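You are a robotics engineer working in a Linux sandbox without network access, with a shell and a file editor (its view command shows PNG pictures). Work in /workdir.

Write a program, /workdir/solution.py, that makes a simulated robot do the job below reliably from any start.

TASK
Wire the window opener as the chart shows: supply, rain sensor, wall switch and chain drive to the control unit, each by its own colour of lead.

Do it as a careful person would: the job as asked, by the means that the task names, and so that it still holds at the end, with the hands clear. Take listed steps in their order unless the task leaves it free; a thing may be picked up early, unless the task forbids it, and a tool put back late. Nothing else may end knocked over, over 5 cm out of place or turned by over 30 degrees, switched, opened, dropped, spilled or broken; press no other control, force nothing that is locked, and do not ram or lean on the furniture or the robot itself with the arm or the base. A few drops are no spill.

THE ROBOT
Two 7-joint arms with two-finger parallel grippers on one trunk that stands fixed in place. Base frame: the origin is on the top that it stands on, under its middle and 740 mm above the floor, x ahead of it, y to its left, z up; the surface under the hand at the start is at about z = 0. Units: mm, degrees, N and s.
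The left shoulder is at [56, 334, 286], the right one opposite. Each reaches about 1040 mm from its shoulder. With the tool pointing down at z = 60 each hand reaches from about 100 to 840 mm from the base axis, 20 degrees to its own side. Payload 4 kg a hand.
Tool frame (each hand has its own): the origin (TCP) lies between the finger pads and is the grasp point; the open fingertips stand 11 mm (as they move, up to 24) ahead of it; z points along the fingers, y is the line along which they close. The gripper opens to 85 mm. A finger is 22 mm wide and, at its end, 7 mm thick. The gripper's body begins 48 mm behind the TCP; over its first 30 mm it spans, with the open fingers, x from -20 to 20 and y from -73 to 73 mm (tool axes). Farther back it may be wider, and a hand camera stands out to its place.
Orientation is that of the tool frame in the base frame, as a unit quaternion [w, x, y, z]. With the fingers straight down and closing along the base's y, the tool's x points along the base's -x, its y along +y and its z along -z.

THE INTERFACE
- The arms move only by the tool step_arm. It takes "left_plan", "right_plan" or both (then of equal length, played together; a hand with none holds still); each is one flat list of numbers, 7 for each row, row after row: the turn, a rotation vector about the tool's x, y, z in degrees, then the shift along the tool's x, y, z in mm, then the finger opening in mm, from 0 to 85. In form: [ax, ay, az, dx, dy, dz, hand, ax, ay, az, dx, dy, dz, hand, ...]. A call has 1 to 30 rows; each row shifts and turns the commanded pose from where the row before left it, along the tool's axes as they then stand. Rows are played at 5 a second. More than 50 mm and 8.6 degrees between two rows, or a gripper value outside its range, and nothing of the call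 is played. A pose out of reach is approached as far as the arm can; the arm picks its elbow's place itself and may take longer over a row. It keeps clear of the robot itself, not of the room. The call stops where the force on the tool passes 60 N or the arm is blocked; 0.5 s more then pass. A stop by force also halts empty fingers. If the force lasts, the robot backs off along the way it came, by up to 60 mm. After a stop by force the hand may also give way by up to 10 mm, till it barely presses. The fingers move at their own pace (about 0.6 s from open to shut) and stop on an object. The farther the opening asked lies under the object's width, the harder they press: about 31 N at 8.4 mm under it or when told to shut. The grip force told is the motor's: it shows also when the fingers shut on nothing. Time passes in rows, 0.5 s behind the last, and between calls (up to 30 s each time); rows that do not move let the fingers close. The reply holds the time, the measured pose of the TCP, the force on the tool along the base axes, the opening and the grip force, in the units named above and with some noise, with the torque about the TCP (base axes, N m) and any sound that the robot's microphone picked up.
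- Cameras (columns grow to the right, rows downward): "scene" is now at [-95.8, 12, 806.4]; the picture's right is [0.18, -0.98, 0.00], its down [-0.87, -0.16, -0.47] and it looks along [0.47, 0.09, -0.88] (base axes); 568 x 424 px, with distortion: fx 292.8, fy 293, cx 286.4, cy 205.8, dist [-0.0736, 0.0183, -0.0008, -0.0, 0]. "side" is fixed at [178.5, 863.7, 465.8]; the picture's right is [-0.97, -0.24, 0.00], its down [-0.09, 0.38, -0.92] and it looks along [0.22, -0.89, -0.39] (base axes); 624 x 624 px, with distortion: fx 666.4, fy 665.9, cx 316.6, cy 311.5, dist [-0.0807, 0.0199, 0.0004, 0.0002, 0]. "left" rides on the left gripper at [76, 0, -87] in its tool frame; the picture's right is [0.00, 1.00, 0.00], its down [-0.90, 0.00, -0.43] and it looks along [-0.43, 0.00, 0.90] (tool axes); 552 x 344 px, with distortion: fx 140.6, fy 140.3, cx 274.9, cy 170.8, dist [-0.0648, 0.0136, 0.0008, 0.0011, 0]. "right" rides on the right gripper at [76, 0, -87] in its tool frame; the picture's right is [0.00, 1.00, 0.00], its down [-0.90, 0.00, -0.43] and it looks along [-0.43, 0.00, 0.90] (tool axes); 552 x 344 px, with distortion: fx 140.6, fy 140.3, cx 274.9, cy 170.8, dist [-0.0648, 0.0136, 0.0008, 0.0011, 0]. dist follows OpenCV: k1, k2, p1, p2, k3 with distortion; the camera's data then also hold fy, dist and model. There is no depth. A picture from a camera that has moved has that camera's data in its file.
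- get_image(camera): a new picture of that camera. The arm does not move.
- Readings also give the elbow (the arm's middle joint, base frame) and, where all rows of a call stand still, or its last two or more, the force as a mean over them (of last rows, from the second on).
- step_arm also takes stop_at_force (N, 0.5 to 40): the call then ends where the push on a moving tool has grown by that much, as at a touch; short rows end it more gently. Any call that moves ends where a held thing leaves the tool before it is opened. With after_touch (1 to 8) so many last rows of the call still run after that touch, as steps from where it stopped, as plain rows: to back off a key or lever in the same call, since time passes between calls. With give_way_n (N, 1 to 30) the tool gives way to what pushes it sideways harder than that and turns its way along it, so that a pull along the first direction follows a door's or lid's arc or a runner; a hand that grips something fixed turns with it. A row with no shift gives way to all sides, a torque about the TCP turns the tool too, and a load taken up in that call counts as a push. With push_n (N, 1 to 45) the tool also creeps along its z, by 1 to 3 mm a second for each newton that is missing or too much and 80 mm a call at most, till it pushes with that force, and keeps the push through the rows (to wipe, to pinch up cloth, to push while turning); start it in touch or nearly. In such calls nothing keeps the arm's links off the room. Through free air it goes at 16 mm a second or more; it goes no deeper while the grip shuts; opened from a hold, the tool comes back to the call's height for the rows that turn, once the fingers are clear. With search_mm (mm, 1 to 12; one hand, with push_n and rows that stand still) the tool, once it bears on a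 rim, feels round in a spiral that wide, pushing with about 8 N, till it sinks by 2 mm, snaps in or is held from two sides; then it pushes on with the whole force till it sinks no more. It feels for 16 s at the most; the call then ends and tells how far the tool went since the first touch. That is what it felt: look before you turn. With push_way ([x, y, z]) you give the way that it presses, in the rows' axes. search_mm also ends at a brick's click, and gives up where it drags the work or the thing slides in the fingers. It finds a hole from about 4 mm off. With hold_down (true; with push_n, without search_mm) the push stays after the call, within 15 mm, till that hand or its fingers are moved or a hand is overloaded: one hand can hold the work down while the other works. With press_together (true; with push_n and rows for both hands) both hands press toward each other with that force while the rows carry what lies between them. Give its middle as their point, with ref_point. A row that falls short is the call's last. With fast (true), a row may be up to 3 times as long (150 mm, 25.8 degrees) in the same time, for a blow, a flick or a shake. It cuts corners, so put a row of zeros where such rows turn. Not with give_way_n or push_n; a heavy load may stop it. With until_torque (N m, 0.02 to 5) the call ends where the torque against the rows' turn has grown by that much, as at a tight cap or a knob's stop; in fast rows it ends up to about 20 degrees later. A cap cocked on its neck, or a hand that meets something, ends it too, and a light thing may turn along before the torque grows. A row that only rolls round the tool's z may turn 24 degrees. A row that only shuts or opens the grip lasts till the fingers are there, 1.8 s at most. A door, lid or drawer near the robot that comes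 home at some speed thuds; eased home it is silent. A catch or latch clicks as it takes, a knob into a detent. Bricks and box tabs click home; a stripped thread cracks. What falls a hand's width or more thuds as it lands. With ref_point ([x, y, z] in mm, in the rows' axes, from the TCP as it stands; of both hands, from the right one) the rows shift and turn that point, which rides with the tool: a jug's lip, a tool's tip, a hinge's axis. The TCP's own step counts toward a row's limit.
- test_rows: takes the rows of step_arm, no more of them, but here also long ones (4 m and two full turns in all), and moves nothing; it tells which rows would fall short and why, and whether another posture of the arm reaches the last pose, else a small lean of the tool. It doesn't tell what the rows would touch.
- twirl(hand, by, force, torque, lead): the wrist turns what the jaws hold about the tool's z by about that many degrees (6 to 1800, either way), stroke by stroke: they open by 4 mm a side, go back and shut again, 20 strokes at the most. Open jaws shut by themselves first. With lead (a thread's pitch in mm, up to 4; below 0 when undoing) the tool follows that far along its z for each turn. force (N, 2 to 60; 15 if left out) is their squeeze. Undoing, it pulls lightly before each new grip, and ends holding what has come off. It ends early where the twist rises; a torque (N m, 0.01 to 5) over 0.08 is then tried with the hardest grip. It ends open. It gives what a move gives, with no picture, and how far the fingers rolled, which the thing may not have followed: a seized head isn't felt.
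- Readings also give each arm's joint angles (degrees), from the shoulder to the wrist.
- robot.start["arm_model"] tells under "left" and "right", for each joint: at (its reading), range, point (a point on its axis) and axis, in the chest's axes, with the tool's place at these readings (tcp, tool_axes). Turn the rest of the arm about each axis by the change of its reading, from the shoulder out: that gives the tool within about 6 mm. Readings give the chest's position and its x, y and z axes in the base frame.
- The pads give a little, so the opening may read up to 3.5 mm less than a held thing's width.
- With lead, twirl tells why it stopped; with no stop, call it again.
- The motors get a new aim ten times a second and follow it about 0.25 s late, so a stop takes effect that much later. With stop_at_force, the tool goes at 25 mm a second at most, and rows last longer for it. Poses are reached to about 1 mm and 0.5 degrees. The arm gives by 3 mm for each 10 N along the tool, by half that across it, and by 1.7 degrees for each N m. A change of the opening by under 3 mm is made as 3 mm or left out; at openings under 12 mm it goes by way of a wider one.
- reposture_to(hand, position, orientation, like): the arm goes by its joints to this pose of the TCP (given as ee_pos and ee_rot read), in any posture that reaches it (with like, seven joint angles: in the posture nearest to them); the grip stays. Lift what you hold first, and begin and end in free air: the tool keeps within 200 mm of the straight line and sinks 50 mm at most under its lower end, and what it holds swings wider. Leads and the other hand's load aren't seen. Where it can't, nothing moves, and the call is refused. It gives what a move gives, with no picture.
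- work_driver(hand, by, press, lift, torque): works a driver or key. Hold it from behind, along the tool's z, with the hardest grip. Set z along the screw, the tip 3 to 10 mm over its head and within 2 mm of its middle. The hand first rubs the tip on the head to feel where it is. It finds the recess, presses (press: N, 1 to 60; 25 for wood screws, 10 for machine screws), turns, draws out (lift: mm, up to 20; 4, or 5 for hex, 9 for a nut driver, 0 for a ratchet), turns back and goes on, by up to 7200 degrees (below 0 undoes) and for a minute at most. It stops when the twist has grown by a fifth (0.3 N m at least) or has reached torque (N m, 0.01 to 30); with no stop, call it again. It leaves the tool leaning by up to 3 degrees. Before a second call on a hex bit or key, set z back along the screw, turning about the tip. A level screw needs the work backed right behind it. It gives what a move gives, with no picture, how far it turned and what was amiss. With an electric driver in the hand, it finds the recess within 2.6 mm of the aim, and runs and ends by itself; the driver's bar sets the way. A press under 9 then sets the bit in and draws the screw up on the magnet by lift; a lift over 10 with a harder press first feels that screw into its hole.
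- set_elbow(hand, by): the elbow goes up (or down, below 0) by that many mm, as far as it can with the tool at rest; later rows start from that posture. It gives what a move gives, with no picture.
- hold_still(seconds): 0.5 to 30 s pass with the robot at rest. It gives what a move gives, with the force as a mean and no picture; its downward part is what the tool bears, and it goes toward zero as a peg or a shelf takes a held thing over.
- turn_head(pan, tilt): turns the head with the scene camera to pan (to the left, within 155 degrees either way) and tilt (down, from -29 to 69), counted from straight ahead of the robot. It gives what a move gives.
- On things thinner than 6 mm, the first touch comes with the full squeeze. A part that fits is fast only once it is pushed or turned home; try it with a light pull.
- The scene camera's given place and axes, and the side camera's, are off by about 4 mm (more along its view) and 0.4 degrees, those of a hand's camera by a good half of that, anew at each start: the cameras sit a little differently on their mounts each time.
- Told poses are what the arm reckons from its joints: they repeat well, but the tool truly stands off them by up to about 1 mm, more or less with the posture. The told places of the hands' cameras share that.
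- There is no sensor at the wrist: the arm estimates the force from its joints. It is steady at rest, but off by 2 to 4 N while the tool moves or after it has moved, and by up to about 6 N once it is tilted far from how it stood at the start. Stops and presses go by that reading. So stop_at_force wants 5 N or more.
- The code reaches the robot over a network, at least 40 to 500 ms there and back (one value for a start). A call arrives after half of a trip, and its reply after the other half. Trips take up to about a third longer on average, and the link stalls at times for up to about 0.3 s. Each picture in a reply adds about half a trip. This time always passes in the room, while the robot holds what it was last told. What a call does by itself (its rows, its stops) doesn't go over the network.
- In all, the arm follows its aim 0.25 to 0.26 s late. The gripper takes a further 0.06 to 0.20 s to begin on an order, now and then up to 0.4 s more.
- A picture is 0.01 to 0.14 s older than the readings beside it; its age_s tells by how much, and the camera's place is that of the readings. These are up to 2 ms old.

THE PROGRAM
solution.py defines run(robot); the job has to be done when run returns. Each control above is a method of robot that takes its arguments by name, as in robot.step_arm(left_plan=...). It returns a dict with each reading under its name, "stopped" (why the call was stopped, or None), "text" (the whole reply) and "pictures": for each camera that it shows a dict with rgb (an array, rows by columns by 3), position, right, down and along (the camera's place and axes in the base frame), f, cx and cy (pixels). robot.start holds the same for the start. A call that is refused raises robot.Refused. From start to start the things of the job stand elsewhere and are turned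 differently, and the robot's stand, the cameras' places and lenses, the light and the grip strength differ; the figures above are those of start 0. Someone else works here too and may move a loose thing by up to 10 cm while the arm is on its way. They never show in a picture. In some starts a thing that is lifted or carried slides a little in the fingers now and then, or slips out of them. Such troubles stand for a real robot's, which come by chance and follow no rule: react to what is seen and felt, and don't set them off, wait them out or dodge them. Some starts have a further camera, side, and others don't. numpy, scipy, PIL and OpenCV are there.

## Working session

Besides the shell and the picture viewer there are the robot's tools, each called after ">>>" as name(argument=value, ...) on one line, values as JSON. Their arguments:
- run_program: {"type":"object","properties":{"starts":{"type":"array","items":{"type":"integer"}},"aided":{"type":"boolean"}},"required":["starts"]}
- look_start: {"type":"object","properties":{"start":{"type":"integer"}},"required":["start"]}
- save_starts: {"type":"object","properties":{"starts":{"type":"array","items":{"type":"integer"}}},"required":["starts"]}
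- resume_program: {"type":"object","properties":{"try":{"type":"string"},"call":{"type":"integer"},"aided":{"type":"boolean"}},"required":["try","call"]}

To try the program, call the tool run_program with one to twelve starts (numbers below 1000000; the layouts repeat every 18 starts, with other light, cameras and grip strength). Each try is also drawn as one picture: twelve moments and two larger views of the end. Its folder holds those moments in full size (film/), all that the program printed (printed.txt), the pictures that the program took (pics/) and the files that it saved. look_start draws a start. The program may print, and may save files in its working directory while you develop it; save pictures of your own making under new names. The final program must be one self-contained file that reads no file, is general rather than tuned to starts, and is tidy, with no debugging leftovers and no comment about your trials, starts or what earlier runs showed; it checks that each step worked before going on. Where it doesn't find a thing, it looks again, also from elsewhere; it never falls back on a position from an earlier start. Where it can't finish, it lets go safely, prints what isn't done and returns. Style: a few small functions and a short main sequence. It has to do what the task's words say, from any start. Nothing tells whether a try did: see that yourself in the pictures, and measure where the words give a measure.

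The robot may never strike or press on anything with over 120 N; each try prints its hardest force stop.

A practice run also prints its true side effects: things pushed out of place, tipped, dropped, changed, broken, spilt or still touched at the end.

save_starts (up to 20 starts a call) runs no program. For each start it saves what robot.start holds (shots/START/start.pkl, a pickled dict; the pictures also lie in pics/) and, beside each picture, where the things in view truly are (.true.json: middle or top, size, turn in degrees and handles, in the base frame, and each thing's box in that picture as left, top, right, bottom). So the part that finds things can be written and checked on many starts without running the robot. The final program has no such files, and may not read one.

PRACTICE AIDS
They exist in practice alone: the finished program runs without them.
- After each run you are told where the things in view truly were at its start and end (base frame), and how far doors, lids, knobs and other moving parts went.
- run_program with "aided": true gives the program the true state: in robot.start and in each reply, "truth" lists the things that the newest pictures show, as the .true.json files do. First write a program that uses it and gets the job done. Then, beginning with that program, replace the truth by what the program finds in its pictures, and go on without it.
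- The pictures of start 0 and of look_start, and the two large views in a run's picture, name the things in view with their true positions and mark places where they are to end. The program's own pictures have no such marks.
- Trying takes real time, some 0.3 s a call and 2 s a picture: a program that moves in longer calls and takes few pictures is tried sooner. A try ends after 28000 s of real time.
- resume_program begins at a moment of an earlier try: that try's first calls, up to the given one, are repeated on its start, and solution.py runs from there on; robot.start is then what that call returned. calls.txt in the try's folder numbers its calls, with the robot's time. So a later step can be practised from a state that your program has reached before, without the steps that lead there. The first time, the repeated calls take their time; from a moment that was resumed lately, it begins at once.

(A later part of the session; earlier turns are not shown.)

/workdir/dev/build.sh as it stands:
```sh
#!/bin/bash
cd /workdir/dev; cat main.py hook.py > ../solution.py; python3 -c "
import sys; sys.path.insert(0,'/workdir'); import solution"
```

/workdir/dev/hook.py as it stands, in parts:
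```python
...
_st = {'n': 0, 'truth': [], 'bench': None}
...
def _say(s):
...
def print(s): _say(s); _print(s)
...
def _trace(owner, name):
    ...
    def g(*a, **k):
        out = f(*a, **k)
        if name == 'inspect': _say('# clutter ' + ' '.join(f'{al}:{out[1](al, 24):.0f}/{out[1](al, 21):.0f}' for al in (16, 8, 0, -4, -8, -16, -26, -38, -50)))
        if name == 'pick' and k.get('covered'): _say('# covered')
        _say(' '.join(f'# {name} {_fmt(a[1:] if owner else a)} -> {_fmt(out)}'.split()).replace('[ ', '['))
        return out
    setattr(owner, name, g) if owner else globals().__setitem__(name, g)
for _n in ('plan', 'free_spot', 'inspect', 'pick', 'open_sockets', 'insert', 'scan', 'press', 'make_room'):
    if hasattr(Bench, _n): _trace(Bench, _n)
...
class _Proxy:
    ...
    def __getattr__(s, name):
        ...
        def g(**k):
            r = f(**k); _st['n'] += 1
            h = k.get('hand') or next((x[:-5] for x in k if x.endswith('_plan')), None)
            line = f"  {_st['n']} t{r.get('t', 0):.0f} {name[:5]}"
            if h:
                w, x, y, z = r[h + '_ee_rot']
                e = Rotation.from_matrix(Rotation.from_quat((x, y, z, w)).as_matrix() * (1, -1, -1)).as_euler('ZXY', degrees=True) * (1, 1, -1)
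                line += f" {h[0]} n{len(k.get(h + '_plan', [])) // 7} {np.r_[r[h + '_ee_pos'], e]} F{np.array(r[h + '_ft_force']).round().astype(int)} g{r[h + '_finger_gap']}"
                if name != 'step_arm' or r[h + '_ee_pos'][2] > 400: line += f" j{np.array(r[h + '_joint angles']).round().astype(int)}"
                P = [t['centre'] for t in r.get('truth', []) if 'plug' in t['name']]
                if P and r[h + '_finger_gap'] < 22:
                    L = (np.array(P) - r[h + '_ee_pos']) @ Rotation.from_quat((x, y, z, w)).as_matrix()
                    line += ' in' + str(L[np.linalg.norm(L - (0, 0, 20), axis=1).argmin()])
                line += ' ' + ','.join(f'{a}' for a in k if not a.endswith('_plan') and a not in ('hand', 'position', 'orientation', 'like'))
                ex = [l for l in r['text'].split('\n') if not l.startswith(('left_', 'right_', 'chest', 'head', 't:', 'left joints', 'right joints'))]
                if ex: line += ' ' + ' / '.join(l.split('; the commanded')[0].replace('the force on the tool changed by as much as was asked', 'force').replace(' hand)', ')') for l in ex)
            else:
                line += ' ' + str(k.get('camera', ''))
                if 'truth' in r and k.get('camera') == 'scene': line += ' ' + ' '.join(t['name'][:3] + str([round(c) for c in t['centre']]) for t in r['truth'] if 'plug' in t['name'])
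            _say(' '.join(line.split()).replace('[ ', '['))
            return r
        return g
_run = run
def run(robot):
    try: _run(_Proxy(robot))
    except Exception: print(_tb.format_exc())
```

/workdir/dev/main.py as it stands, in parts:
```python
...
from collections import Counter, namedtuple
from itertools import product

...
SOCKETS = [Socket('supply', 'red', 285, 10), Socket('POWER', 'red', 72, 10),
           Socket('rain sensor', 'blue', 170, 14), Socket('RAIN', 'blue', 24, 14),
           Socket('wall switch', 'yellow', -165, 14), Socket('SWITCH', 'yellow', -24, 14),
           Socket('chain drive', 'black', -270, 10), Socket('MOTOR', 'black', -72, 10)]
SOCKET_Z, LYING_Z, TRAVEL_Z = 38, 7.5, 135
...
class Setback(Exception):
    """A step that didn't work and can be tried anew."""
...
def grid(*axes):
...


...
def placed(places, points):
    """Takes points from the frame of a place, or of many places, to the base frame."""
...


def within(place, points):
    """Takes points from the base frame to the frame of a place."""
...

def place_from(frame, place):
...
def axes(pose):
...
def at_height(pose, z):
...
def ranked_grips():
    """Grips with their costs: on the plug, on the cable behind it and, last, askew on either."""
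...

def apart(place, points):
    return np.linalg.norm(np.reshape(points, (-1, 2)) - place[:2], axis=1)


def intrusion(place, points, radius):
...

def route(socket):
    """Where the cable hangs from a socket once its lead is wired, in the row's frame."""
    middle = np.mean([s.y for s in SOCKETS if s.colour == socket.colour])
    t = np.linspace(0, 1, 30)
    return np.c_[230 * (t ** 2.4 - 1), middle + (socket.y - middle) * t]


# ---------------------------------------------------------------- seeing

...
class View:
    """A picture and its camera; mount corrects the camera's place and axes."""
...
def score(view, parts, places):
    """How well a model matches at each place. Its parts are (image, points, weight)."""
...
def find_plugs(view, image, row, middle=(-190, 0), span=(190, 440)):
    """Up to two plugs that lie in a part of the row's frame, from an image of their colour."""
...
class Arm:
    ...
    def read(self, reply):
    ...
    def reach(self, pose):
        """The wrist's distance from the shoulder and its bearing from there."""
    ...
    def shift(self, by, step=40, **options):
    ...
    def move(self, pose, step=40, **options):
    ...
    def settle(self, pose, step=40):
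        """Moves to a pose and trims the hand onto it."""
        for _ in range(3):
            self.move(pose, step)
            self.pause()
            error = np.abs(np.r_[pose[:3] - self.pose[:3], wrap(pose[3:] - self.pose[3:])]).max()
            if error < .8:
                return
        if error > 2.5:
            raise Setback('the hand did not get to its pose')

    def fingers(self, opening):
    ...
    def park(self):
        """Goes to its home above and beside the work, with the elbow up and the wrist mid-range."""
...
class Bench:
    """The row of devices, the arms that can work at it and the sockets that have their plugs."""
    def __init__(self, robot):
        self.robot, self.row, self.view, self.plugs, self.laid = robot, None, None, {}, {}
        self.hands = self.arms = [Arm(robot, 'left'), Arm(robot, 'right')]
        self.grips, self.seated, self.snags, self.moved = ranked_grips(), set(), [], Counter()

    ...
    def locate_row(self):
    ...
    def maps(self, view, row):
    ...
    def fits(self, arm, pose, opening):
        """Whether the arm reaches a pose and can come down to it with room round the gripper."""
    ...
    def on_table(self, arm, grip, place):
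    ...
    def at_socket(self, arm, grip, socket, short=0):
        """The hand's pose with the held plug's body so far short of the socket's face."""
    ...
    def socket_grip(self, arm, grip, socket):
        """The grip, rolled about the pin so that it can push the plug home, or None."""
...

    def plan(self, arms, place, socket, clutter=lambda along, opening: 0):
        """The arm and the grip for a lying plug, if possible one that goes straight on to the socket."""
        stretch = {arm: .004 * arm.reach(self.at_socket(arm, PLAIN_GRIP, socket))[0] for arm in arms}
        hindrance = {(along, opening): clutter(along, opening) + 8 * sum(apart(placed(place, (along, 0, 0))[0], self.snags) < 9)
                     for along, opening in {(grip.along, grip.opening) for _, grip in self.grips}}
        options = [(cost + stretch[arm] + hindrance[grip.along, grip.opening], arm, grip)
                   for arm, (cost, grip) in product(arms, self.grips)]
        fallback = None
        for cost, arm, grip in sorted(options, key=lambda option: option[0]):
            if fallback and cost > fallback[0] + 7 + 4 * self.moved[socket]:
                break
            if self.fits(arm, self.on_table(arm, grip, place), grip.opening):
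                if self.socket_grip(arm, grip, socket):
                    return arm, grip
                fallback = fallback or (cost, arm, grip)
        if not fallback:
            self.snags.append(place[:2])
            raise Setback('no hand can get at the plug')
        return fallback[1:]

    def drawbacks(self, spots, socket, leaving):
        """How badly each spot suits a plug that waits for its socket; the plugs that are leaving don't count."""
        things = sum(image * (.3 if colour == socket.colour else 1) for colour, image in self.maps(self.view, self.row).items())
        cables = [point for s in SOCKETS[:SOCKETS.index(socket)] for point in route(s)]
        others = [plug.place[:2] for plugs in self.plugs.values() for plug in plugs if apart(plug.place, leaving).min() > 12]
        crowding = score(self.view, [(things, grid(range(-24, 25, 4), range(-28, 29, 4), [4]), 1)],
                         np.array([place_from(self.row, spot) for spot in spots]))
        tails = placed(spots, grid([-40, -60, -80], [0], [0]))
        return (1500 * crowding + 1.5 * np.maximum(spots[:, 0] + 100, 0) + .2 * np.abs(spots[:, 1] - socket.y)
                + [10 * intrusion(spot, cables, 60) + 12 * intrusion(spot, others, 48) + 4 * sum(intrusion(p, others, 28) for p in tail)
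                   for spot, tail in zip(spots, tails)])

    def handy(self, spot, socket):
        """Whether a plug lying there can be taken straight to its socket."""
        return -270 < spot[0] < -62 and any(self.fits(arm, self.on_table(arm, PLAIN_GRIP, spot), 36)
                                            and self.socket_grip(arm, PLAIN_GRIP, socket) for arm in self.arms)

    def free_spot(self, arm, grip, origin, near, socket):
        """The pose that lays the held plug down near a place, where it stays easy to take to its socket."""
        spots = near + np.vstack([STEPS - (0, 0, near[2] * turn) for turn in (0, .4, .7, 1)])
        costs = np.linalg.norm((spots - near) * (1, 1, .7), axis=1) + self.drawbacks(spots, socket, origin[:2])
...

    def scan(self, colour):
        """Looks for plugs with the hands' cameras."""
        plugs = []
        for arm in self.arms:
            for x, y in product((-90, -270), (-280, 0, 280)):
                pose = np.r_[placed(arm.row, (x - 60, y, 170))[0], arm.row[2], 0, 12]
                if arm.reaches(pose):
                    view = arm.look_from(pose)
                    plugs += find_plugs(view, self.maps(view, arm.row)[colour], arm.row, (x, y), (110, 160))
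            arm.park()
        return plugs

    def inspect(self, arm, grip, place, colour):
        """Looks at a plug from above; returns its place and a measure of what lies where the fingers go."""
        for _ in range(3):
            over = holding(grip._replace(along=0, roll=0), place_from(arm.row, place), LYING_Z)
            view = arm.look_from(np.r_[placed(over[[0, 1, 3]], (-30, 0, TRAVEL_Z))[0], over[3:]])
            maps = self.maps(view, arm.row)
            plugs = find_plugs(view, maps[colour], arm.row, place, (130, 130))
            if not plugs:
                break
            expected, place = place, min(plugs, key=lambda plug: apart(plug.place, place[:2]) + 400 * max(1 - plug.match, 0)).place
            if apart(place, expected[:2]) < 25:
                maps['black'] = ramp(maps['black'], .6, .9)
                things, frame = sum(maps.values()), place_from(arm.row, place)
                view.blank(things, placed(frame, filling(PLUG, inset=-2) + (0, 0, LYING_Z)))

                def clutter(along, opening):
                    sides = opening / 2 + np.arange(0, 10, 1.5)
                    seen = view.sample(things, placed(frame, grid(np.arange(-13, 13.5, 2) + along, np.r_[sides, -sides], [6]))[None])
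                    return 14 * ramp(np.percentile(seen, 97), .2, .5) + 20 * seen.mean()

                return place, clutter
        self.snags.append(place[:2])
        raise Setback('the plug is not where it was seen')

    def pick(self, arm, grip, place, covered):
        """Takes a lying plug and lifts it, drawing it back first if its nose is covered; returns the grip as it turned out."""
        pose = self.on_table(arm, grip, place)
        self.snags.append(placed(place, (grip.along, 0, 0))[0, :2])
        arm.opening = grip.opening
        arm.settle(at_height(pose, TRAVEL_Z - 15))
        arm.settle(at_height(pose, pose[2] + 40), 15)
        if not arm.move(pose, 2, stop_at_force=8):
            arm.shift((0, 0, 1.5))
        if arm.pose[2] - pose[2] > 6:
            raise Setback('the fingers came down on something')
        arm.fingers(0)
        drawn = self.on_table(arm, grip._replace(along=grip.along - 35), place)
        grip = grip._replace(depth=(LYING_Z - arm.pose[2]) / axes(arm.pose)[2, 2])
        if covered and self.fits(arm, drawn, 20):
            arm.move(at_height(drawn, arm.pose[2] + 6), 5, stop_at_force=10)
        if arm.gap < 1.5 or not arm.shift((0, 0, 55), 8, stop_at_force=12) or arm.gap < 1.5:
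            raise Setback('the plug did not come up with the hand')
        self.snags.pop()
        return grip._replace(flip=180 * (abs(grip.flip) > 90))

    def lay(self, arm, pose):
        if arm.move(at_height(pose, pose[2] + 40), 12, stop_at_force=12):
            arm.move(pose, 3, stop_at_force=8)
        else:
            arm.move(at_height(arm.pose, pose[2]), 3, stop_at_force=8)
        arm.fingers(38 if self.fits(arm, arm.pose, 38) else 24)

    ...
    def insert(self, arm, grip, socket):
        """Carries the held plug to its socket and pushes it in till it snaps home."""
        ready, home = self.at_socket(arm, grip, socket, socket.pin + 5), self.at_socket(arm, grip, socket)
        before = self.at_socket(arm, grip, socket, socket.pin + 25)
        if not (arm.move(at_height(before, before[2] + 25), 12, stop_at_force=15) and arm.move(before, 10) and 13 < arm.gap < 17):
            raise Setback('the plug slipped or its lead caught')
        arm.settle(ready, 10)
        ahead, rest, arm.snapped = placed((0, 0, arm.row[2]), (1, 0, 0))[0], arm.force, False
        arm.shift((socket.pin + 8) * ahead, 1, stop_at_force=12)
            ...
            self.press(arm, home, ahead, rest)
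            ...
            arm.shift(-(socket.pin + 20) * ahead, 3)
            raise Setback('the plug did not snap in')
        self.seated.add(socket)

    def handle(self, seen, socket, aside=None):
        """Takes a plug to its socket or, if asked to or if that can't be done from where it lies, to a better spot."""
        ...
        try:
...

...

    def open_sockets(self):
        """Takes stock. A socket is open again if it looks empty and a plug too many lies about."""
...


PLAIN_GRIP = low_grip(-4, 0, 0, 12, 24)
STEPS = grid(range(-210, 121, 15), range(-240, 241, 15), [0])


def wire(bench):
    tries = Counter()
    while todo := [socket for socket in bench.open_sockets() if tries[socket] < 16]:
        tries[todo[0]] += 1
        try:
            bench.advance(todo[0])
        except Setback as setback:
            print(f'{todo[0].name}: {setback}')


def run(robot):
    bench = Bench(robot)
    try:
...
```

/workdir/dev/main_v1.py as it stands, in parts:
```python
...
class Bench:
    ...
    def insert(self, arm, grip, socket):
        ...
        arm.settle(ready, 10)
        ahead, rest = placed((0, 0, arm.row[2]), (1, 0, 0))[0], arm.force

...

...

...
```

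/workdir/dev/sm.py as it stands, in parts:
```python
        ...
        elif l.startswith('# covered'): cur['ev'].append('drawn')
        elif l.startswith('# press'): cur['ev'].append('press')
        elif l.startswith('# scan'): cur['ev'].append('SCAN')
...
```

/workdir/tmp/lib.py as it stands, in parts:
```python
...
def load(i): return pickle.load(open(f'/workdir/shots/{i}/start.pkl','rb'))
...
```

```bash
cd /workdir/dev; cp main.py main_v4.py; python3 - <<'E'
s=open('main.py').read()
def rep(a,b):
    global s
    assert s.count(a)==1,(s.count(a),a)
    s=s.replace(a,b)
def cut(a,b,new=''):
    global s
    i=s.index(a); j=s.index(b,i); s=s[:i]+new+s[j:]
cut("def route(socket):","# ---------------------------------------------------------------- seeing")
rep("self.grips, self.seated, self.snags, self.moved = ranked_grips(), set(), [], Counter()",
    "self.grips, self.seated, self.snags, self.moved, self.refused = ranked_grips(), set(), [], Counter(), set()")
cut("    def plan(","    def scan(",'''    def plan(self, arms, place, socket, clutter=lambda along, opening: 0):
        """The arm and the grip for a lying plug, if possible one that goes straight on to the socket."""
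        stretch = {arm: .004 * arm.reach(self.at_socket(arm, PLAIN_GRIP, socket))[0] for arm in arms}
        hindrance = {(along, opening): entries(along, opening, clutter)[0][0] + .2 * clutter(along, opening)
                     + 8 * sum(apart(placed(place, (along, 0, 0))[0], self.snags) < 9)
                     for along, opening in {(grip.along, grip.opening) for _, grip in self.grips}}
        options = [(cost + stretch[arm] + hindrance[grip.along, grip.opening], arm, grip)
                   for arm, (cost, grip) in product(arms, self.grips)]
        fallback = None
        for cost, arm, grip in sorted(options, key=lambda option: option[0]):
            if fallback and cost > fallback[0] + 7 + 4 * self.moved[socket]:
                break
            if self.fits(arm, self.on_table(arm, grip, place), grip.opening):
                if self.socket_grip(arm, grip, socket):
                    return arm, grip
                fallback = fallback or (cost, arm, grip)
        if not fallback:
            self.snags.append(place[:2])
            raise Setback('no hand can get at the plug')
        return fallback[1:]

    def free_spot(self, arm, grip, origin, near, socket):
        """The pose that lays the held plug down near a place, where it is easy to take to its socket."""
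        spots = near + np.vstack([grid(range(-210, 121, 15), range(-180, 181, 15), [-near[2] * turn]) for turn in (0, .3, .6, 1)])
        spots = spots[(-270 < spots[:, 0]) & (spots[:, 0] < -62)]
        things = sum(image * (.5 if colour == socket.colour else 1) for colour, image in self.maps(self.view, self.row).items())
        crowding = score(self.view, [(things, grid(range(-28, 29, 4), range(-28, 29, 4), [4]), 1)],
                         np.array([place_from(self.row, spot) for spot in spots]))
        others = [plug.place[:2] for plugs in self.plugs.values() for plug in plugs if apart(plug.place, origin[:2]) > 12]
        crossing = [12 * intrusion(spot, others, 52) + 4 * sum(intrusion(point, others, 28) for point in tail)
                    for spot, tail in zip(spots, placed(spots, grid(range(-100, -39, 20), [0], [0])))]
        backward = np.maximum(-within(near, spots)[:, 0], 0)
        costs = (np.linalg.norm((spots - near) * (1, 1, .7), axis=1) + backward + 1500 * crowding + crossing
                 + np.maximum(spots[:, 0] + 90, 0))
        for spot, roll in product(spots[np.argsort(costs)], (0, grip.roll)):
            pose = self.on_table(arm, grip._replace(roll=roll), spot)
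            if self.fits(arm, pose, 40) and any(self.fits(other, self.on_table(other, PLAIN_GRIP, spot), 36)
                                                and self.socket_grip(other, PLAIN_GRIP, socket) for other in self.arms):
                self.laid[socket.colour] = spot
                return pose
        return self.on_table(arm, grip, (min(near[0], -110), near[1], near[2]))

''')
rep('''def apart(place, points):''','''def entries(along, opening, clutter):
    """Where the open fingers may come down to slide along a plug to their grip, with costs, the best first."""
    return sorted((clutter(at, opening) + abs(at - along) / 15 + (at < along), at) for at in (along, *range(-52, 45, 8)))


def apart(place, points):''')
rep('''        for _ in range(3):
            over = holding''','''        self.snags.append(place[:2])
        for _ in range(3):
            over = holding''')
rep('''                return place, clutter
        self.snags.append(place[:2])
''','''                self.snags.pop()
                return place, clutter
''')
rep("np.r_[sides, -sides], [6]))[None])","np.r_[sides, -sides], [6, 24]))[None])")
rep("                def clutter(along, opening):","                @cache\n                def clutter(along, opening):")
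rep("from itertools import product","from functools import cache\nfrom itertools import product")
cut("    def pick(","    def lay(",'''    def straddle(self, arm, grip, place, clutter):
        """Brings the open fingers round a lying plug; tells whether a cable then lies across its nose."""
        entry = next(at for _, at in entries(grip.along, grip.opening, clutter) if at == grip.along
                     or not grip.flip % 180 and self.fits(arm, self.on_table(arm, grip._replace(along=at), place), grip.opening))
        pose = self.on_table(arm, grip._replace(along=entry), place)
        arm.opening = grip.opening
        arm.settle(at_height(pose, TRAVEL_Z - 15))
        arm.settle(at_height(pose, pose[2] + 40), 15)
        if not arm.move(pose, 2, stop_at_force=8):
            arm.shift((0, 0, 1.5))
        if arm.pose[2] - pose[2] > 6:
            raise Setback('the fingers came down on something')
        if entry != grip.along:
            arm.move(at_height(self.on_table(arm, grip, place), arm.pose[2]), 3, stop_at_force=10)
        return grip.along <= 0 and entry <= grip.along and max(clutter(14, 21), clutter(grip.along, 21) * (entry < grip.along)) > 7

    def pick(self, arm, grip, place, clutter, flatten):
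        """Takes a lying plug, if asked pressed flat on the table, and lifts it; returns the grip as it turned out."""
        self.snags.append(placed(place, (grip.along, 0, 0))[0, :2])
        covered = self.straddle(arm, grip, place, clutter)
        if flatten:
            arm.shift((0, 0, 5))
            arm.fingers(13)
            arm.shift((0, 0, -18), 1.5, stop_at_force=26)
        arm.fingers(0)
        drawn = self.on_table(arm, grip._replace(along=grip.along - 35), place)
        grip = grip._replace(depth=(LYING_Z - arm.pose[2]) / axes(arm.pose)[2, 2])
        if covered and self.fits(arm, drawn, 20):
            arm.move(at_height(drawn, arm.pose[2] + 6), 5, stop_at_force=10)
        if arm.gap < 1.5 or not arm.shift((0, 0, 55), 8, stop_at_force=12) or arm.gap < 1.5:
            raise Setback('the plug did not come up with the hand')
        self.snags.pop()
        return grip._replace(flip=180 * (abs(grip.flip) > 90))

''')
rep("ahead, rest, arm.snapped = placed((0, 0, arm.row[2]), (1, 0, 0))[0], arm.force, False","ahead, rest = placed((0, 0, arm.row[2]), (1, 0, 0))[0], arm.force")
rep('''            raise Setback('the plug did not snap in')
        self.seated.add(socket)
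''','''            raise Setback('the plug did not snap in')
''')
cut("    def handle(","    def open_sockets(",'''    def handle(self, seen, socket):
        """Takes a plug to its socket or, if that can't be done from where it lies, to a better spot."""
        arm, grip = self.plan(self.arms, seen, socket)
        arm.snapped = False
        try:
            place, clutter = self.inspect(arm, grip, seen, socket.colour)
            _, grip = self.plan([arm], place, socket, clutter)
            direct = self.socket_grip(arm, grip, socket)
            grip = self.pick(arm, grip, place, clutter, flatten=direct and socket in self.refused)
            if not direct or not 13 < arm.gap < 17:
                self.moved[socket] += 1
                return self.lay(arm, self.free_spot(arm, grip, seen, place, socket))
            grip = grip._replace(roll=direct.roll)
            try:
                self.insert(arm, grip, socket)
            except Setback:
                if not arm.snapped:
                    self.refused.add(socket)
                    if arm.gap > 1.5:
                        self.lay(arm, self.free_spot(arm, grip, seen, np.array([-110, socket.y, 0]), socket))
                    raise
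            self.seated.add(socket)
            self.laid.pop(socket.colour, None)
        finally:
            if arm.opening == 0:
                arm.fingers(24)
            arm.park()

    def advance(self, sockets):
        """One step with a lead. Its first plug goes to the farther socket, so that the second isn't pushed under it."""
        def doubt(plug):
            return sum(apart(plug.place, self.snags) < 30) // 2

        colour = sockets[0].colour
        plugs, wanted = self.plugs[colour], self.laid.get(colour)
        if all(doubt(plug) for plug in plugs):
            plugs = plugs + self.scan(colour)
        if not plugs:
            raise Setback('no loose plug was found')
        plugs = sorted(plugs, key=lambda plug: (doubt(plug), plug.match < .8,
                                                -plug.place[0] if wanted is None else apart(plug.place, wanted[:2])))
        self.handle(plugs[0].place, max(sockets, key=lambda socket: abs(socket.y - plugs[:2][-1].place[1])))

''')
rep("STEPS = grid(range(-210, 121, 15), range(-240, 241, 15), [0])\n","")
cut("def wire(bench):","def run(",'''def wire(bench):
    tries = Counter()
    while todo := [socket for socket in bench.open_sockets() if tries[socket.colour] < 20]:
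        colour = todo[0].colour
        tries[colour] += 1
        try:
            bench.advance([socket for socket in todo if socket.colour == colour])
        except Setback as setback:
            print(f'{colour} lead: {setback}')


''')
open('main.py','w').write(s)
h=open('hook.py').read()
h=h.replace("""        if name == 'pick' and k.get('covered'): _say('# covered')
""","""        if name == 'straddle' and out: _say('# covered')
        if name == 'straddle': _say('# entry %s' % entries(a[2].along, a[2].opening, a[4])[0][1])
""").replace("'make_room')","'straddle')")
h=h.replace("            r = f(**k); _st['n'] += 1\n","            if _st['n'] > 620: raise SystemError('practice cap')\n            r = f(**k); _st['n'] += 1\n")
h=h.replace("_run = run\n","""_wire = wire
def wire(b):
    for t in b.robot.start.get('truth', []) if b.robot.start['t'] > 5 else []:
        for s in SOCKETS:
            if t['name'] == s.colour + ' plug' and np.linalg.norm(within(b.arms[0].row, t['centre'])[0] - (-14, s.y, 38)) < 5: b.seated.add(s)
    _wire(b)
_run = run
""").replace("except Exception: print(_tb.format_exc())","except Exception: print(_tb.format_exc()[-600:])")
open('hook.py','w').write(h)
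m=open('sm.py').read()
m=m.replace("        elif l.startswith('# press')","        elif l.startswith('# entry') and l.split()[2]!=cur['plan'].split()[-1].split(',')[0]: cur['ev'].append('sweep'+l.split()[2])\n        elif l.startswith('# press')")
open('sm.py','w').write(m)
E
cat > t9.py <<'E'
import sys,time; sys.path.insert(0,'/workdir/tmp'); sys.path.insert(0,'/workdir/dev')
from lib import *
import main as M
np.set_printoptions(precision=0,suppress=True,linewidth=200)
class R:
    class Refused(Exception): pass
for i in range(18):
    r=R(); r.start=load(i); b=M.Bench(r); b.locate_row(); b.view=M.View(r.start['pictures']['scene'])
    for a in b.arms: a.row=b.row
    P={c:M.find_plugs(b.view,im,b.row) for c,im in b.maps(b.view,b.row).items()}
    out=[]; b.plugs=P
    t0=time.time()
    def handle(seen,s):
        a,g=b.plan(b.arms,seen,s)
        if s.colour in('blue','yellow'): out.append(f"{s.name[:6]}{seen}")
        if not b.socket_grip(a,g,s):
            b.free_spot(a,g,seen,seen,s); out.append(f"mate{[p.place for p in P[s.colour] if p.place is not seen][0]} {g[:5]} ->{b.laid.pop(s.colour)}")
    b.handle=handle; b.scan=lambda c:[]
    for k in range(0,8,2):
        try: b.advance(M.SOCKETS[k:k+2])
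        except M.Setback as e: out.append(f"{k} {e}")
    print(i,f'{time.time()-t0:.1f}s',' | '.join(' '.join(o.split()) for o in out))
E
python3 t9.py; ./build.sh
```

```text
0 0.8s RAIN[-34. 166. -91.] | mate[-83. 166. -88.] (-4, 0, 16, -12, 21) ->[-94. 106. -64.] | wall s[-65. 19. 122.]
1 0.7s rain s[-39. -0. -82.] | mate[-88. -3. -87.] (-4, 0, 16, 12, 24) ->[-144. -15. -82.] | wall s[-88. -88. 72.]
2 0.0s RAIN[-55. 98. -93.] | wall s[-68. -68. 95.]
3 0.7s rain s[-85. 11. -90.] | SWITCH[ -48. -148. 103.] | mate[ -95. -160. 112.] (-4, 0, -8, -12, 24) ->[ -78. -103. 103.]
4 0.0s RAIN[ -82. 115. -125.] | wall s[ -46. -110. 66.]
5 0.0s rain s[-72. -5. -89.] | SWITCH[ -95. -103. 105.]
6 0.0s rain s[-98. 48. -84.] | SWITCH[ -73. -128. 79.]
7 0.1s RAIN[ -84. 104. -114.] | SWITCH[ -51. -102. 115.]
8 0.9s rain s[-110. -6. -92.] | SWITCH[ -29. -181. 101.] | mate[ -77. -188. 102.] (-4, 0, -24, 0, 24) ->[ -89. -136. 70.]
9 0.8s rain s[-38. 60. -80.] | mate[-82. 38. -69.] (-4, 0, 16, 12, 24) ->[-83. -15. -56.] | SWITCH[ -54. -111. 73.]
10 0.0s rain s[-53. 76. -97.] | wall s[-74. -26. 73.]
11 0.0s rain s[-64. 109. -51.] | wall s[-83. -57. 116.]
12 0.0s rain s[-70. 29. -96.] | SWITCH[-83. -94. 103.]
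13 0.0s RAIN[-104. 122. -68.] | SWITCH[ -61. -152. 121.]
14 1.6s RAIN[-36. 167. -78.] | mate[-83. 158. -78.] (-26, 0, 0, 22, 24) ->[-96. 62. -78.] | SWITCH[ -28. -166. 76.] | mate[ -76. -158. 78.] (-4, 0, -20, 12, 24) ->[ -88. -106. 53.]
15 0.0s rain s[-48. 98. -68.] | SWITCH[ -36. -201. 86.]
16 0.0s RAIN[ -66. 102. -121.] | wall s[ -52. -104. 64.]
17 0.1s rain s[-91. 4. -82.] | SWITCH[ -93. -147. 70.]
```

```bash
cd /workdir/dev; ./build.sh; grep -c 'def straddle' ../solution.py; grep -c make_room ../solution.py
```

```text
1
0
```

>>> run_program(starts=[0,2,7,8,9,10,11,13,14,15,16,17], aided=true)

```text
start 0: the program ran to its end; ended at 1149 s after 621 calls; force stops 0; side effects: none; picture: runs/013_start0/film.png
truly, at the start (base frame, mm): red lead middle [286.0, 201.0, 3.0]; red plug middle [210.0, 95.0, 8.0], turned 67.0 degrees; red plug middle [251.0, 71.0, 8.0], turned 65.0 degrees; blue lead middle [382.0, 362.0, 3.0]; blue plug middle [359.0, 228.0, 8.0], turned -72.0 degrees; blue plug middle [407.0, 229.0, 8.0], turned -99.0 degrees; yellow lead middle [399.0, -51.0, 3.0]; yellow plug middle [334.0, 60.0, 8.0], turned -76.0 degrees; yellow plug middle [375.0, 85.0, 8.0], turned 30.0 degrees; black lead middle [187.0, -174.0, 3.0]; black plug middle [176.0, -41.0, 8.0], turned -116.0 degrees; black plug middle [223.0, -46.0, 8.0], turned -93.0 degrees
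truly, at the end (base frame, mm): red lead middle [312.0, 232.0, 19.0]; red plug middle [423.0, 136.0, 37.0], turned 124.0 degrees; red plug middle [425.0, 350.0, 38.0], turned 96.0 degrees; blue lead middle [312.0, 156.0, 14.0]; blue plug middle [413.0, 109.0, 8.0], turned -9.0 degrees; blue plug middle [426.0, 89.0, 38.0], turned 115.0 degrees; yellow lead middle [404.0, -52.0, 3.0]; yellow plug middle [334.0, 60.0, 8.0], turned -78.0 degrees; yellow plug middle [400.0, 86.0, 8.0], turned -85.0 degrees; black lead middle [187.0, -174.0, 3.0]; black plug middle [176.0, -41.0, 8.0], turned -116.0 degrees; black plug middle [223.0, -46.0, 8.0], turned -93.0 degrees
blue lead: the plug is not where it was seen
blue lead: the plug is not where it was seen
blue lead: the plug is not where it was seen
blue lead: the plug is not where it was seen
blue lead: the plug is not where it was seen
blue lead: the plug did not come up with the hand
blue lead: the fingers came down on something
blue lead: the plug did not come up with the hand
blue lead: the fingers came down on something
blue lead: the plug did not come up with the hand
blue lead: the fingers came down on something
blue lead: the fingers came down on something
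blue lead: the fingers came down on something
ead(self.robot.step_arm(**{self.name + '_plan': np.ravel(rows[i:i + 30]).tolist()}, **options))
               for i in range(0, len(rows), 30))
  File "solution.py", line 324, in <genexpr>
    return all(self.read(self.robot.step_arm(**{self.name + '_plan': np.ravel(rows[i:i + 30]).tolist()}, **options))
                         ~~~~~~~~~~~~~~~~~~~^^^^^^^^^^^^^^^^^^^^^^^^^^^^^^^^^^^^^^^^^^^^^^^^^^^^^^^^^^^^^^^^^^^^^^^
  File "solution.py", line 761, in g
    if _st['n'] > 620: raise SystemError('practice cap')
                       ^^^^^^^^^^^^^^^^^^^^^^^^^^^^^^^^^
SystemError: practice cap

start 2: the program ran to its end; ended at 513 s after 250 calls; force stops 0; side effects: none; picture: runs/013_start2/film.png
truly, at the start (base frame, mm): red lead middle [210.0, 164.0, 3.0]; red plug middle [235.0, 33.0, 8.0], turned -72.0 degrees; red plug middle [279.0, 51.0, 8.0], turned -67.0 degrees; blue lead middle [375.0, 249.0, 3.0]; blue plug middle [336.0, 119.0, 8.0], turned -79.0 degrees; blue plug middle [384.0, 114.0, 8.0], turned -106.0 degrees; yellow lead middle [354.0, -184.0, 3.0]; yellow plug middle [321.0, -53.0, 8.0], turned -87.0 degrees; yellow plug middle [369.0, -49.0, 8.0], turned -82.0 degrees; black lead middle [207.0, -292.0, 3.0]; black plug middle [216.0, -159.0, 8.0], turned -125.0 degrees; black plug middle [263.0, -171.0, 8.0], turned -101.0 degrees
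truly, at the end (base frame, mm): red lead middle [306.0, 194.0, 17.0]; red plug middle [425.0, 87.0, 38.0], turned -162.0 degrees; red plug middle [423.0, 300.0, 38.0], turned -95.0 degrees; blue lead middle [320.0, 137.0, 20.0]; blue plug middle [427.0, 185.0, 38.0], turned 163.0 degrees; blue plug middle [427.0, 39.0, 38.0], turned 123.0 degrees; yellow lead middle [298.0, -79.0, 18.0]; yellow plug middle [427.0, -9.0, 38.0], turned 63.0 degrees; yellow plug middle [426.0, -150.0, 38.0], turned 42.0 degrees; black lead middle [320.0, -156.0, 19.0]; black plug middle [425.0, -255.0, 38.0], turned -54.0 degrees; black plug middle [425.0, -57.0, 38.0], turned 77.0 degrees

start 7: the program ran to its end; ended at 586 s after 251 calls; force stops 0; side effects: none; picture: runs/013_start7/film.png
truly, at the start (base frame, mm): red lead middle [172.0, 239.0, 3.0]; red plug middle [173.0, 107.0, 8.0], turned -82.0 degrees; red plug middle [220.0, 116.0, 8.0], turned -78.0 degrees; blue lead middle [376.0, 256.0, 3.0]; blue plug middle [311.0, 140.0, 8.0], turned -105.0 degrees; blue plug middle [355.0, 120.0, 8.0], turned -129.0 degrees; yellow lead middle [400.0, -223.0, 3.0]; yellow plug middle [342.0, -106.0, 8.0], turned -69.0 degrees; yellow plug middle [386.0, -86.0, 8.0], turned 5.0 degrees; black lead middle [279.0, -82.0, 3.0]; black plug middle [310.0, 47.0, 8.0], turned -134.0 degrees; black plug middle [354.0, 28.0, 8.0], turned -111.0 degrees
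truly, at the end (base frame, mm): red lead middle [306.0, 190.0, 16.0]; red plug middle [425.0, 87.0, 38.0], turned -146.0 degrees; red plug middle [425.0, 300.0, 38.0], turned -163.0 degrees; blue lead middle [320.0, 132.0, 21.0]; blue plug middle [427.0, 185.0, 38.0], turned -114.0 degrees; blue plug middle [427.0, 39.0, 38.0], turned 130.0 degrees; yellow lead middle [313.0, -90.0, 17.0]; yellow plug middle [427.0, -150.0, 38.0], turned -65.0 degrees; yellow plug middle [427.0, -9.0, 38.0], turned -63.0 degrees; black lead middle [304.0, -155.0, 17.0]; black plug middle [424.0, -57.0, 38.0], turned 40.0 degrees; black plug middle [425.0, -255.0, 38.0], turned 1.0 degrees

start 8: the program ran to its end; ended at 497 s after 258 calls; force stops 0; side effects: none; picture: runs/013_start8/film.png
truly, at the start (base frame, mm): red lead middle [238.0, 297.0, 3.0]; red plug middle [211.0, 167.0, 8.0], turned -95.0 degrees; red plug middle [259.0, 166.0, 8.0], turned -90.0 degrees; blue lead middle [321.0, 145.0, 3.0]; blue plug middle [283.0, 16.0, 8.0], turned -78.0 degrees; blue plug middle [331.0, 10.0, 8.0], turned 88.0 degrees; yellow lead middle [398.0, -298.0, 3.0]; yellow plug middle [363.0, -170.0, 8.0], turned -79.0 degrees; yellow plug middle [411.0, -162.0, 8.0], turned -42.0 degrees; black lead middle [232.0, -183.0, 3.0]; black plug middle [199.0, -55.0, 8.0], turned -106.0 degrees; black plug middle [247.0, -51.0, 8.0], turned -83.0 degrees
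truly, at the end (base frame, mm): red lead middle [306.0, 197.0, 17.0]; red plug middle [424.0, 87.0, 38.0], turned -157.0 degrees; red plug middle [425.0, 300.0, 38.0], turned -132.0 degrees; blue lead middle [299.0, 115.0, 17.0]; blue plug middle [427.0, 39.0, 38.0], turned 138.0 degrees; blue plug middle [426.0, 185.0, 38.0], turned 127.0 degrees; yellow lead middle [315.0, -90.0, 17.0]; yellow plug middle [426.0, -150.0, 38.0], turned -84.0 degrees; yellow plug middle [427.0, -9.0, 38.0], turned -2.0 degrees; black lead middle [303.0, -156.0, 17.0]; black plug middle [424.0, -57.0, 38.0], turned 87.0 degrees; black plug middle [424.0, -255.0, 37.0], turned 3.0 degrees

start 9: the program ran to its end; ended at 1062 s after 621 calls; force stops 0; side effects: none; picture: runs/013_start9/film.png
truly, at the start (base frame, mm): red lead middle [284.0, 124.0, 4.0]; red plug middle [207.0, 13.0, 8.0], turned 123.0 degrees; red plug middle [253.0, -3.0, 8.0], turned -130.0 degrees; blue lead middle [343.0, 191.0, 4.0]; blue plug middle [354.0, 52.0, 8.0], turned 42.0 degrees; blue plug middle [398.0, 74.0, 8.0], turned -29.0 degrees; yellow lead middle [324.0, -218.0, 3.0]; yellow plug middle [336.0, -83.0, 8.0], turned -106.0 degrees; yellow plug middle [383.0, -96.0, 8.0], turned -101.0 degrees; black lead middle [200.0, -258.0, 3.0]; black plug middle [238.0, -131.0, 8.0], turned -137.0 degrees; black plug middle [281.0, -153.0, 8.0], turned -114.0 degrees
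truly, at the end (base frame, mm): red lead middle [361.0, 207.0, 27.0]; red plug middle [423.0, 87.0, 38.0], turned 147.0 degrees; red plug middle [424.0, 300.0, 38.0], turned -90.0 degrees; blue lead middle [364.0, 226.0, 15.0]; blue plug middle [427.0, 185.0, 38.0], turned -1.0 degrees; blue plug middle [398.0, 77.0, 8.0], turned 32.0 degrees; yellow lead middle [324.0, -218.0, 3.0]; yellow plug middle [336.0, -83.0, 8.0], turned -106.0 degrees; yellow plug middle [383.0, -96.0, 8.0], turned -101.0 degrees; black lead middle [200.0, -258.0, 3.0]; black plug middle [238.0, -131.0, 8.0], turned -137.0 degrees; black plug middle [281.0, -153.0, 8.0], turned -114.0 degrees
blue lead: the plug is not where it was seen
blue lead: the plug is not where it was seen
blue lead: the plug is not where it was seen
blue lead: the plug is not where it was seen
blue lead: the plug is not where it was seen
blue lead: the plug is not where it was seen
blue lead: the plug is not where it was seen
blue lead: the plug is not where it was seen
blue lead: the plug is not where it was seen
blue lead: the plug is not where it was seen
blue lead: the plug is not where it was seen
blue lead: the plug is not where it was seen
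blue lead: the plug is not where it was seen
blue lead: the plug is not where it was seen
blue lead: the plug is not where it was seen
ot.reposture_to(hand=self.name, position=self.home[:3].tolist(), orientation=[w, x, y, z],
              ~~~~~~~~~~~~~~~~~~~~~~~^^^^^^^^^^^^^^^^^^^^^^^^^^^^^^^^^^^^^^^^^^^^^^^^^^^^^^^^^^^^^^^^^^^^^^^^^^^
                                      like=[-np.sign(self.shoulder[1]) * self.home[3], 12, 0, 75, 0, 95, 0]))
                                      ^^^^^^^^^^^^^^^^^^^^^^^^^^^^^^^^^^^^^^^^^^^^^^^^^^^^^^^^^^^^^^^^^^^^^^
  File "solution.py", line 761, in g
    if _st['n'] > 620: raise SystemError('practice cap')
                       ^^^^^^^^^^^^^^^^^^^^^^^^^^^^^^^^^
SystemError: practice cap

start 10: the program ran to its end; ended at 976 s after 487 calls; force stops 0; side effects: none; picture: runs/013_start10/film.png
truly, at the start (base frame, mm): red lead middle [139.0, 119.0, 3.0]; red plug middle [166.0, -11.0, 8.0], turned -60.0 degrees; red plug middle [210.0, 7.0, 8.0], turned 100.0 degrees; blue lead middle [384.0, 229.0, 3.0]; blue plug middle [341.0, 101.0, 8.0], turned -81.0 degrees; blue plug middle [388.0, 94.0, 8.0], turned -108.0 degrees; yellow lead middle [324.0, -133.0, 3.0]; yellow plug middle [320.0, 4.0, 8.0], turned -98.0 degrees; yellow plug middle [366.0, -8.0, 8.0], turned 82.0 degrees; black lead middle [274.0, -275.0, 3.0]; black plug middle [229.0, -150.0, 8.0], turned -101.0 degrees; black plug middle [277.0, -142.0, 8.0], turned -77.0 degrees
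truly, at the end (base frame, mm): red lead middle [306.0, 198.0, 18.0]; red plug middle [424.0, 88.0, 39.0], turned -43.0 degrees; red plug middle [424.0, 300.0, 38.0], turned -95.0 degrees; blue lead middle [301.0, 103.0, 16.0]; blue plug middle [427.0, 39.0, 38.0], turned 117.0 degrees; blue plug middle [427.0, 185.0, 38.0], turned 113.0 degrees; yellow lead middle [321.0, -132.0, 19.0]; yellow plug middle [426.0, -9.0, 38.0], turned 26.0 degrees; yellow plug middle [427.0, -150.0, 38.0], turned 17.0 degrees; black lead middle [304.0, -155.0, 17.0]; black plug middle [425.0, -57.0, 38.0], turned 13.0 degrees; black plug middle [425.0, -255.0, 38.0], turned -79.0 degrees
blue lead: the plug did not snap in
blue lead: the plug did not snap in
blue lead: the plug did not snap in
blue lead: the fingers came down on something

start 11: the program ran to its end; ended at 579 s after 255 calls; force stops 0; side effects: none; picture: runs/013_start11/film.png
truly, at the start (base frame, mm): red lead middle [232.0, 215.0, 4.0]; red plug middle [172.0, 95.0, 8.0], turned -32.0 degrees; red plug middle [218.0, 84.0, 8.0], turned -83.0 degrees; blue lead middle [277.0, 216.0, 4.0]; blue plug middle [333.0, 90.0, 8.0], turned -138.0 degrees; blue plug middle [372.0, 124.0, 8.0], turned -154.0 degrees; yellow lead middle [380.0, -176.0, 3.0]; yellow plug middle [310.0, -63.0, 8.0], turned -62.0 degrees; yellow plug middle [353.0, -42.0, 8.0], turned -22.0 degrees; black lead middle [242.0, -120.0, 3.0]; black plug middle [161.0, -14.0, 8.0], turned 55.0 degrees; black plug middle [204.0, 7.0, 8.0], turned -77.0 degrees; tape roll middle [670.0, -520.0, 20.0], turned -90.0 degrees
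truly, at the end (base frame, mm): red lead middle [305.0, 193.0, 18.0]; red plug middle [424.0, 87.0, 38.0], turned 157.0 degrees; red plug middle [425.0, 300.0, 38.0], turned -91.0 degrees; blue lead middle [299.0, 117.0, 16.0]; blue plug middle [426.0, 39.0, 38.0], turned 161.0 degrees; blue plug middle [426.0, 185.0, 38.0], turned -163.0 degrees; yellow lead middle [299.0, -87.0, 18.0]; yellow plug middle [427.0, -9.0, 38.0], turned 78.0 degrees; yellow plug middle [427.0, -150.0, 38.0], turned 58.0 degrees; black lead middle [304.0, -157.0, 18.0]; black plug middle [425.0, -57.0, 38.0], turned -127.0 degrees; black plug middle [425.0, -255.0, 38.0], turned 3.0 degrees

start 13: the program ran to its end; ended at 529 s after 270 calls; force stops 0; side effects: none; picture: runs/013_start13/film.png
truly, at the start (base frame, mm): red lead middle [254.0, 167.0, 3.0]; red plug middle [196.0, 47.0, 8.0], turned 154.0 degrees; red plug middle [242.0, 36.0, 8.0], turned -166.0 degrees; blue lead middle [265.0, 253.0, 4.0]; blue plug middle [291.0, 121.0, 8.0], turned -62.0 degrees; blue plug middle [337.0, 138.0, 8.0], turned 58.0 degrees; yellow lead middle [400.0, -269.0, 3.0]; yellow plug middle [337.0, -157.0, 8.0], turned -67.0 degrees; yellow plug middle [378.0, -132.0, 8.0], turned 28.0 degrees; black lead middle [258.0, -277.0, 3.0]; black plug middle [231.0, -147.0, 8.0], turned -109.0 degrees; black plug middle [279.0, -146.0, 8.0], turned -86.0 degrees
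truly, at the end (base frame, mm): red lead middle [308.0, 201.0, 16.0]; red plug middle [424.0, 87.0, 37.0], turned -170.0 degrees; red plug middle [424.0, 300.0, 38.0], turned -95.0 degrees; blue lead middle [330.0, 148.0, 19.0]; blue plug middle [427.0, 185.0, 38.0], turned 170.0 degrees; blue plug middle [427.0, 39.0, 38.0], turned 167.0 degrees; yellow lead middle [318.0, -98.0, 17.0]; yellow plug middle [427.0, -150.0, 38.0], turned 59.0 degrees; yellow plug middle [427.0, -9.0, 38.0], turned -3.0 degrees; black lead middle [304.0, -157.0, 18.0]; black plug middle [425.0, -57.0, 38.0], turned -34.0 degrees; black plug middle [425.0, -255.0, 38.0], turned -10.0 degrees
black lead: the plug did not come up with the hand

start 14: the program ran to its end; ended at 1259 s after 621 calls; force stops 0; side effects: none; picture: runs/013_start14/film.png
truly, at the start (base frame, mm): red lead middle [229.0, 299.0, 3.0]; red plug middle [233.0, 166.0, 8.0], turned -81.0 degrees; red plug middle [280.0, 177.0, 8.0], turned -76.0 degrees; blue lead middle [349.0, 306.0, 3.0]; blue plug middle [356.0, 171.0, 8.0], turned -59.0 degrees; blue plug middle [402.0, 182.0, 8.0], turned -86.0 degrees; yellow lead middle [359.0, -277.0, 3.0]; yellow plug middle [361.0, -142.0, 8.0], turned -101.0 degrees; yellow plug middle [408.0, -151.0, 8.0], turned -96.0 degrees; black lead middle [258.0, -156.0, 3.0]; black plug middle [225.0, -27.0, 8.0], turned -107.0 degrees; black plug middle [273.0, -24.0, 8.0], turned -83.0 degrees; tape roll middle [670.0, -520.0, 20.0], turned -90.0 degrees
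truly, at the end (base frame, mm): red lead middle [307.0, 190.0, 15.0]; red plug middle [424.0, 87.0, 37.0], turned -157.0 degrees; red plug middle [425.0, 300.0, 38.0], turned 166.0 degrees; blue lead middle [306.0, 84.0, 17.0]; blue plug middle [409.0, 47.0, 8.0], turned 18.0 degrees; blue plug middle [426.0, 39.0, 38.0], turned -42.0 degrees; yellow lead middle [359.0, -277.0, 3.0]; yellow plug middle [361.0, -142.0, 8.0], turned -101.0 degrees; yellow plug middle [408.0, -151.0, 8.0], turned -96.0 degrees; black lead middle [258.0, -156.0, 3.0]; black plug middle [225.0, -27.0, 8.0], turned -107.0 degrees; black plug middle [273.0, -24.0, 8.0], turned -83.0 degrees
blue lead: the plug is not where it was seen
blue lead: the plug is not where it was seen
blue lead: the plug is not where it was seen
blue lead: the plug is not where it was seen
blue lead: the plug is not where it was seen
blue lead: the plug is not where it was seen
blue lead: the plug is not where it was seen
blue lead: the plug is not where it was seen
blue lead: the plug did not come up with the hand
blue lead: the plug did not come up with the hand
blue lead: the plug did not come up with the hand
ead(self.robot.step_arm(**{self.name + '_plan': np.ravel(rows[i:i + 30]).tolist()}, **options))
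               for i in range(0, len(rows), 30))
  File "solution.py", line 324, in <genexpr>
    return all(self.read(self.robot.step_arm(**{self.name + '_plan': np.ravel(rows[i:i + 30]).tolist()}, **options))
                         ~~~~~~~~~~~~~~~~~~~^^^^^^^^^^^^^^^^^^^^^^^^^^^^^^^^^^^^^^^^^^^^^^^^^^^^^^^^^^^^^^^^^^^^^^^
  File "solution.py", line 761, in g
    if _st['n'] > 620: raise SystemError('practice cap')
                       ^^^^^^^^^^^^^^^^^^^^^^^^^^^^^^^^^
SystemError: practice cap

start 15: the program ran to its end; ended at 736 s after 333 calls; force stops 0; side effects: none; picture: runs/013_start15/film.png
truly, at the start (base frame, mm): red lead middle [188.0, 260.0, 3.0]; red plug middle [167.0, 129.0, 8.0], turned -92.0 degrees; red plug middle [215.0, 130.0, 8.0], turned -87.0 degrees; blue lead middle [321.0, 279.0, 3.0]; blue plug middle [346.0, 146.0, 8.0], turned -52.0 degrees; blue plug middle [391.0, 163.0, 8.0], turned -79.0 degrees; yellow lead middle [364.0, -263.0, 3.0]; yellow plug middle [355.0, -128.0, 8.0], turned -100.0 degrees; yellow plug middle [403.0, -133.0, 8.0], turned -92.0 degrees; black lead middle [304.0, -56.0, 3.0]; black plug middle [242.0, 56.0, 8.0], turned -79.0 degrees; black plug middle [284.0, 79.0, 8.0], turned 104.0 degrees
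truly, at the end (base frame, mm): red lead middle [308.0, 251.0, 17.0]; red plug middle [424.0, 137.0, 37.0], turned -171.0 degrees; red plug middle [425.0, 350.0, 38.0], turned -92.0 degrees; blue lead middle [343.0, 197.0, 27.0]; blue plug middle [427.0, 235.0, 38.0], turned -144.0 degrees; blue plug middle [427.0, 89.0, 38.0], turned 139.0 degrees; yellow lead middle [368.0, -85.0, 18.0]; yellow plug middle [427.0, -100.0, 38.0], turned -20.0 degrees; yellow plug middle [427.0, 41.0, 38.0], turned -86.0 degrees; black lead middle [304.0, -100.0, 17.0]; black plug middle [425.0, -7.0, 38.0], turned 33.0 degrees; black plug middle [424.0, -205.0, 37.0], turned 12.0 degrees
blue lead: the plug slipped or its lead caught
blue lead: the plug did not snap in
blue lead: the plug slipped or its lead caught

start 16: the program ran to its end; ended at 484 s after 244 calls; force stops 0; side effects: none; picture: runs/013_start16/film.png
truly, at the start (base frame, mm): red lead middle [276.0, 210.0, 3.0]; red plug middle [229.0, 86.0, 8.0], turned -103.0 degrees; red plug middle [276.0, 77.0, 8.0], turned -98.0 degrees; blue lead middle [397.0, 254.0, 3.0]; blue plug middle [334.0, 141.0, 8.0], turned -106.0 degrees; blue plug middle [376.0, 118.0, 8.0], turned 178.0 degrees; yellow lead middle [313.0, -194.0, 3.0]; yellow plug middle [347.0, -61.0, 8.0], turned -64.0 degrees; yellow plug middle [389.0, -84.0, 8.0], turned -157.0 degrees; black lead middle [284.0, -279.0, 4.0]; black plug middle [202.0, -166.0, 8.0], turned 129.0 degrees; black plug middle [256.0, -155.0, 8.0], turned -59.0 degrees
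truly, at the end (base frame, mm): red lead middle [306.0, 192.0, 17.0]; red plug middle [424.0, 87.0, 37.0], turned -177.0 degrees; red plug middle [425.0, 300.0, 38.0], turned -92.0 degrees; blue lead middle [316.0, 132.0, 19.0]; blue plug middle [427.0, 185.0, 38.0], turned 135.0 degrees; blue plug middle [427.0, 39.0, 38.0], turned 96.0 degrees; yellow lead middle [298.0, -79.0, 17.0]; yellow plug middle [426.0, -9.0, 38.0], turned -53.0 degrees; yellow plug middle [426.0, -150.0, 38.0], turned 38.0 degrees; black lead middle [302.0, -157.0, 19.0]; black plug middle [423.0, -57.0, 38.0], turned 169.0 degrees; black plug middle [423.0, -255.0, 39.0], turned -180.0 degrees

start 17: the program ran to its end; ended at 568 s after 252 calls; force stops 0; side effects: none; picture: runs/013_start17/film.png
truly, at the start (base frame, mm): red lead middle [239.0, 297.0, 3.0]; red plug middle [200.0, 170.0, 8.0], turned -99.0 degrees; red plug middle [248.0, 165.0, 8.0], turned -95.0 degrees; blue lead middle [310.0, 250.0, 3.0]; blue plug middle [302.0, 115.0, 8.0], turned -66.0 degrees; blue plug middle [349.0, 120.0, 8.0], turned -93.0 degrees; yellow lead middle [282.0, -147.0, 3.0]; yellow plug middle [300.0, -13.0, 8.0], turned -108.0 degrees; yellow plug middle [346.0, -28.0, 8.0], turned -103.0 degrees; black lead middle [216.0, -40.0, 3.0]; black plug middle [189.0, 90.0, 8.0], turned 93.0 degrees; black plug middle [237.0, 91.0, 8.0], turned 90.0 degrees
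truly, at the end (base frame, mm): red lead middle [306.0, 294.0, 17.0]; red plug middle [425.0, 187.0, 38.0], turned -111.0 degrees; red plug middle [425.0, 400.0, 38.0], turned -90.0 degrees; blue lead middle [299.0, 215.0, 17.0]; blue plug middle [427.0, 139.0, 38.0], turned -151.0 degrees; blue plug middle [427.0, 285.0, 38.0], turned -91.0 degrees; yellow lead middle [316.0, 8.0, 17.0]; yellow plug middle [427.0, -50.0, 38.0], turned 31.0 degrees; yellow plug middle [427.0, 91.0, 38.0], turned -58.0 degrees; black lead middle [303.0, -56.0, 18.0]; black plug middle [425.0, 43.0, 38.0], turned 22.0 degrees; black plug middle [424.0, -155.0, 38.0], turned 12.0 degrees
```

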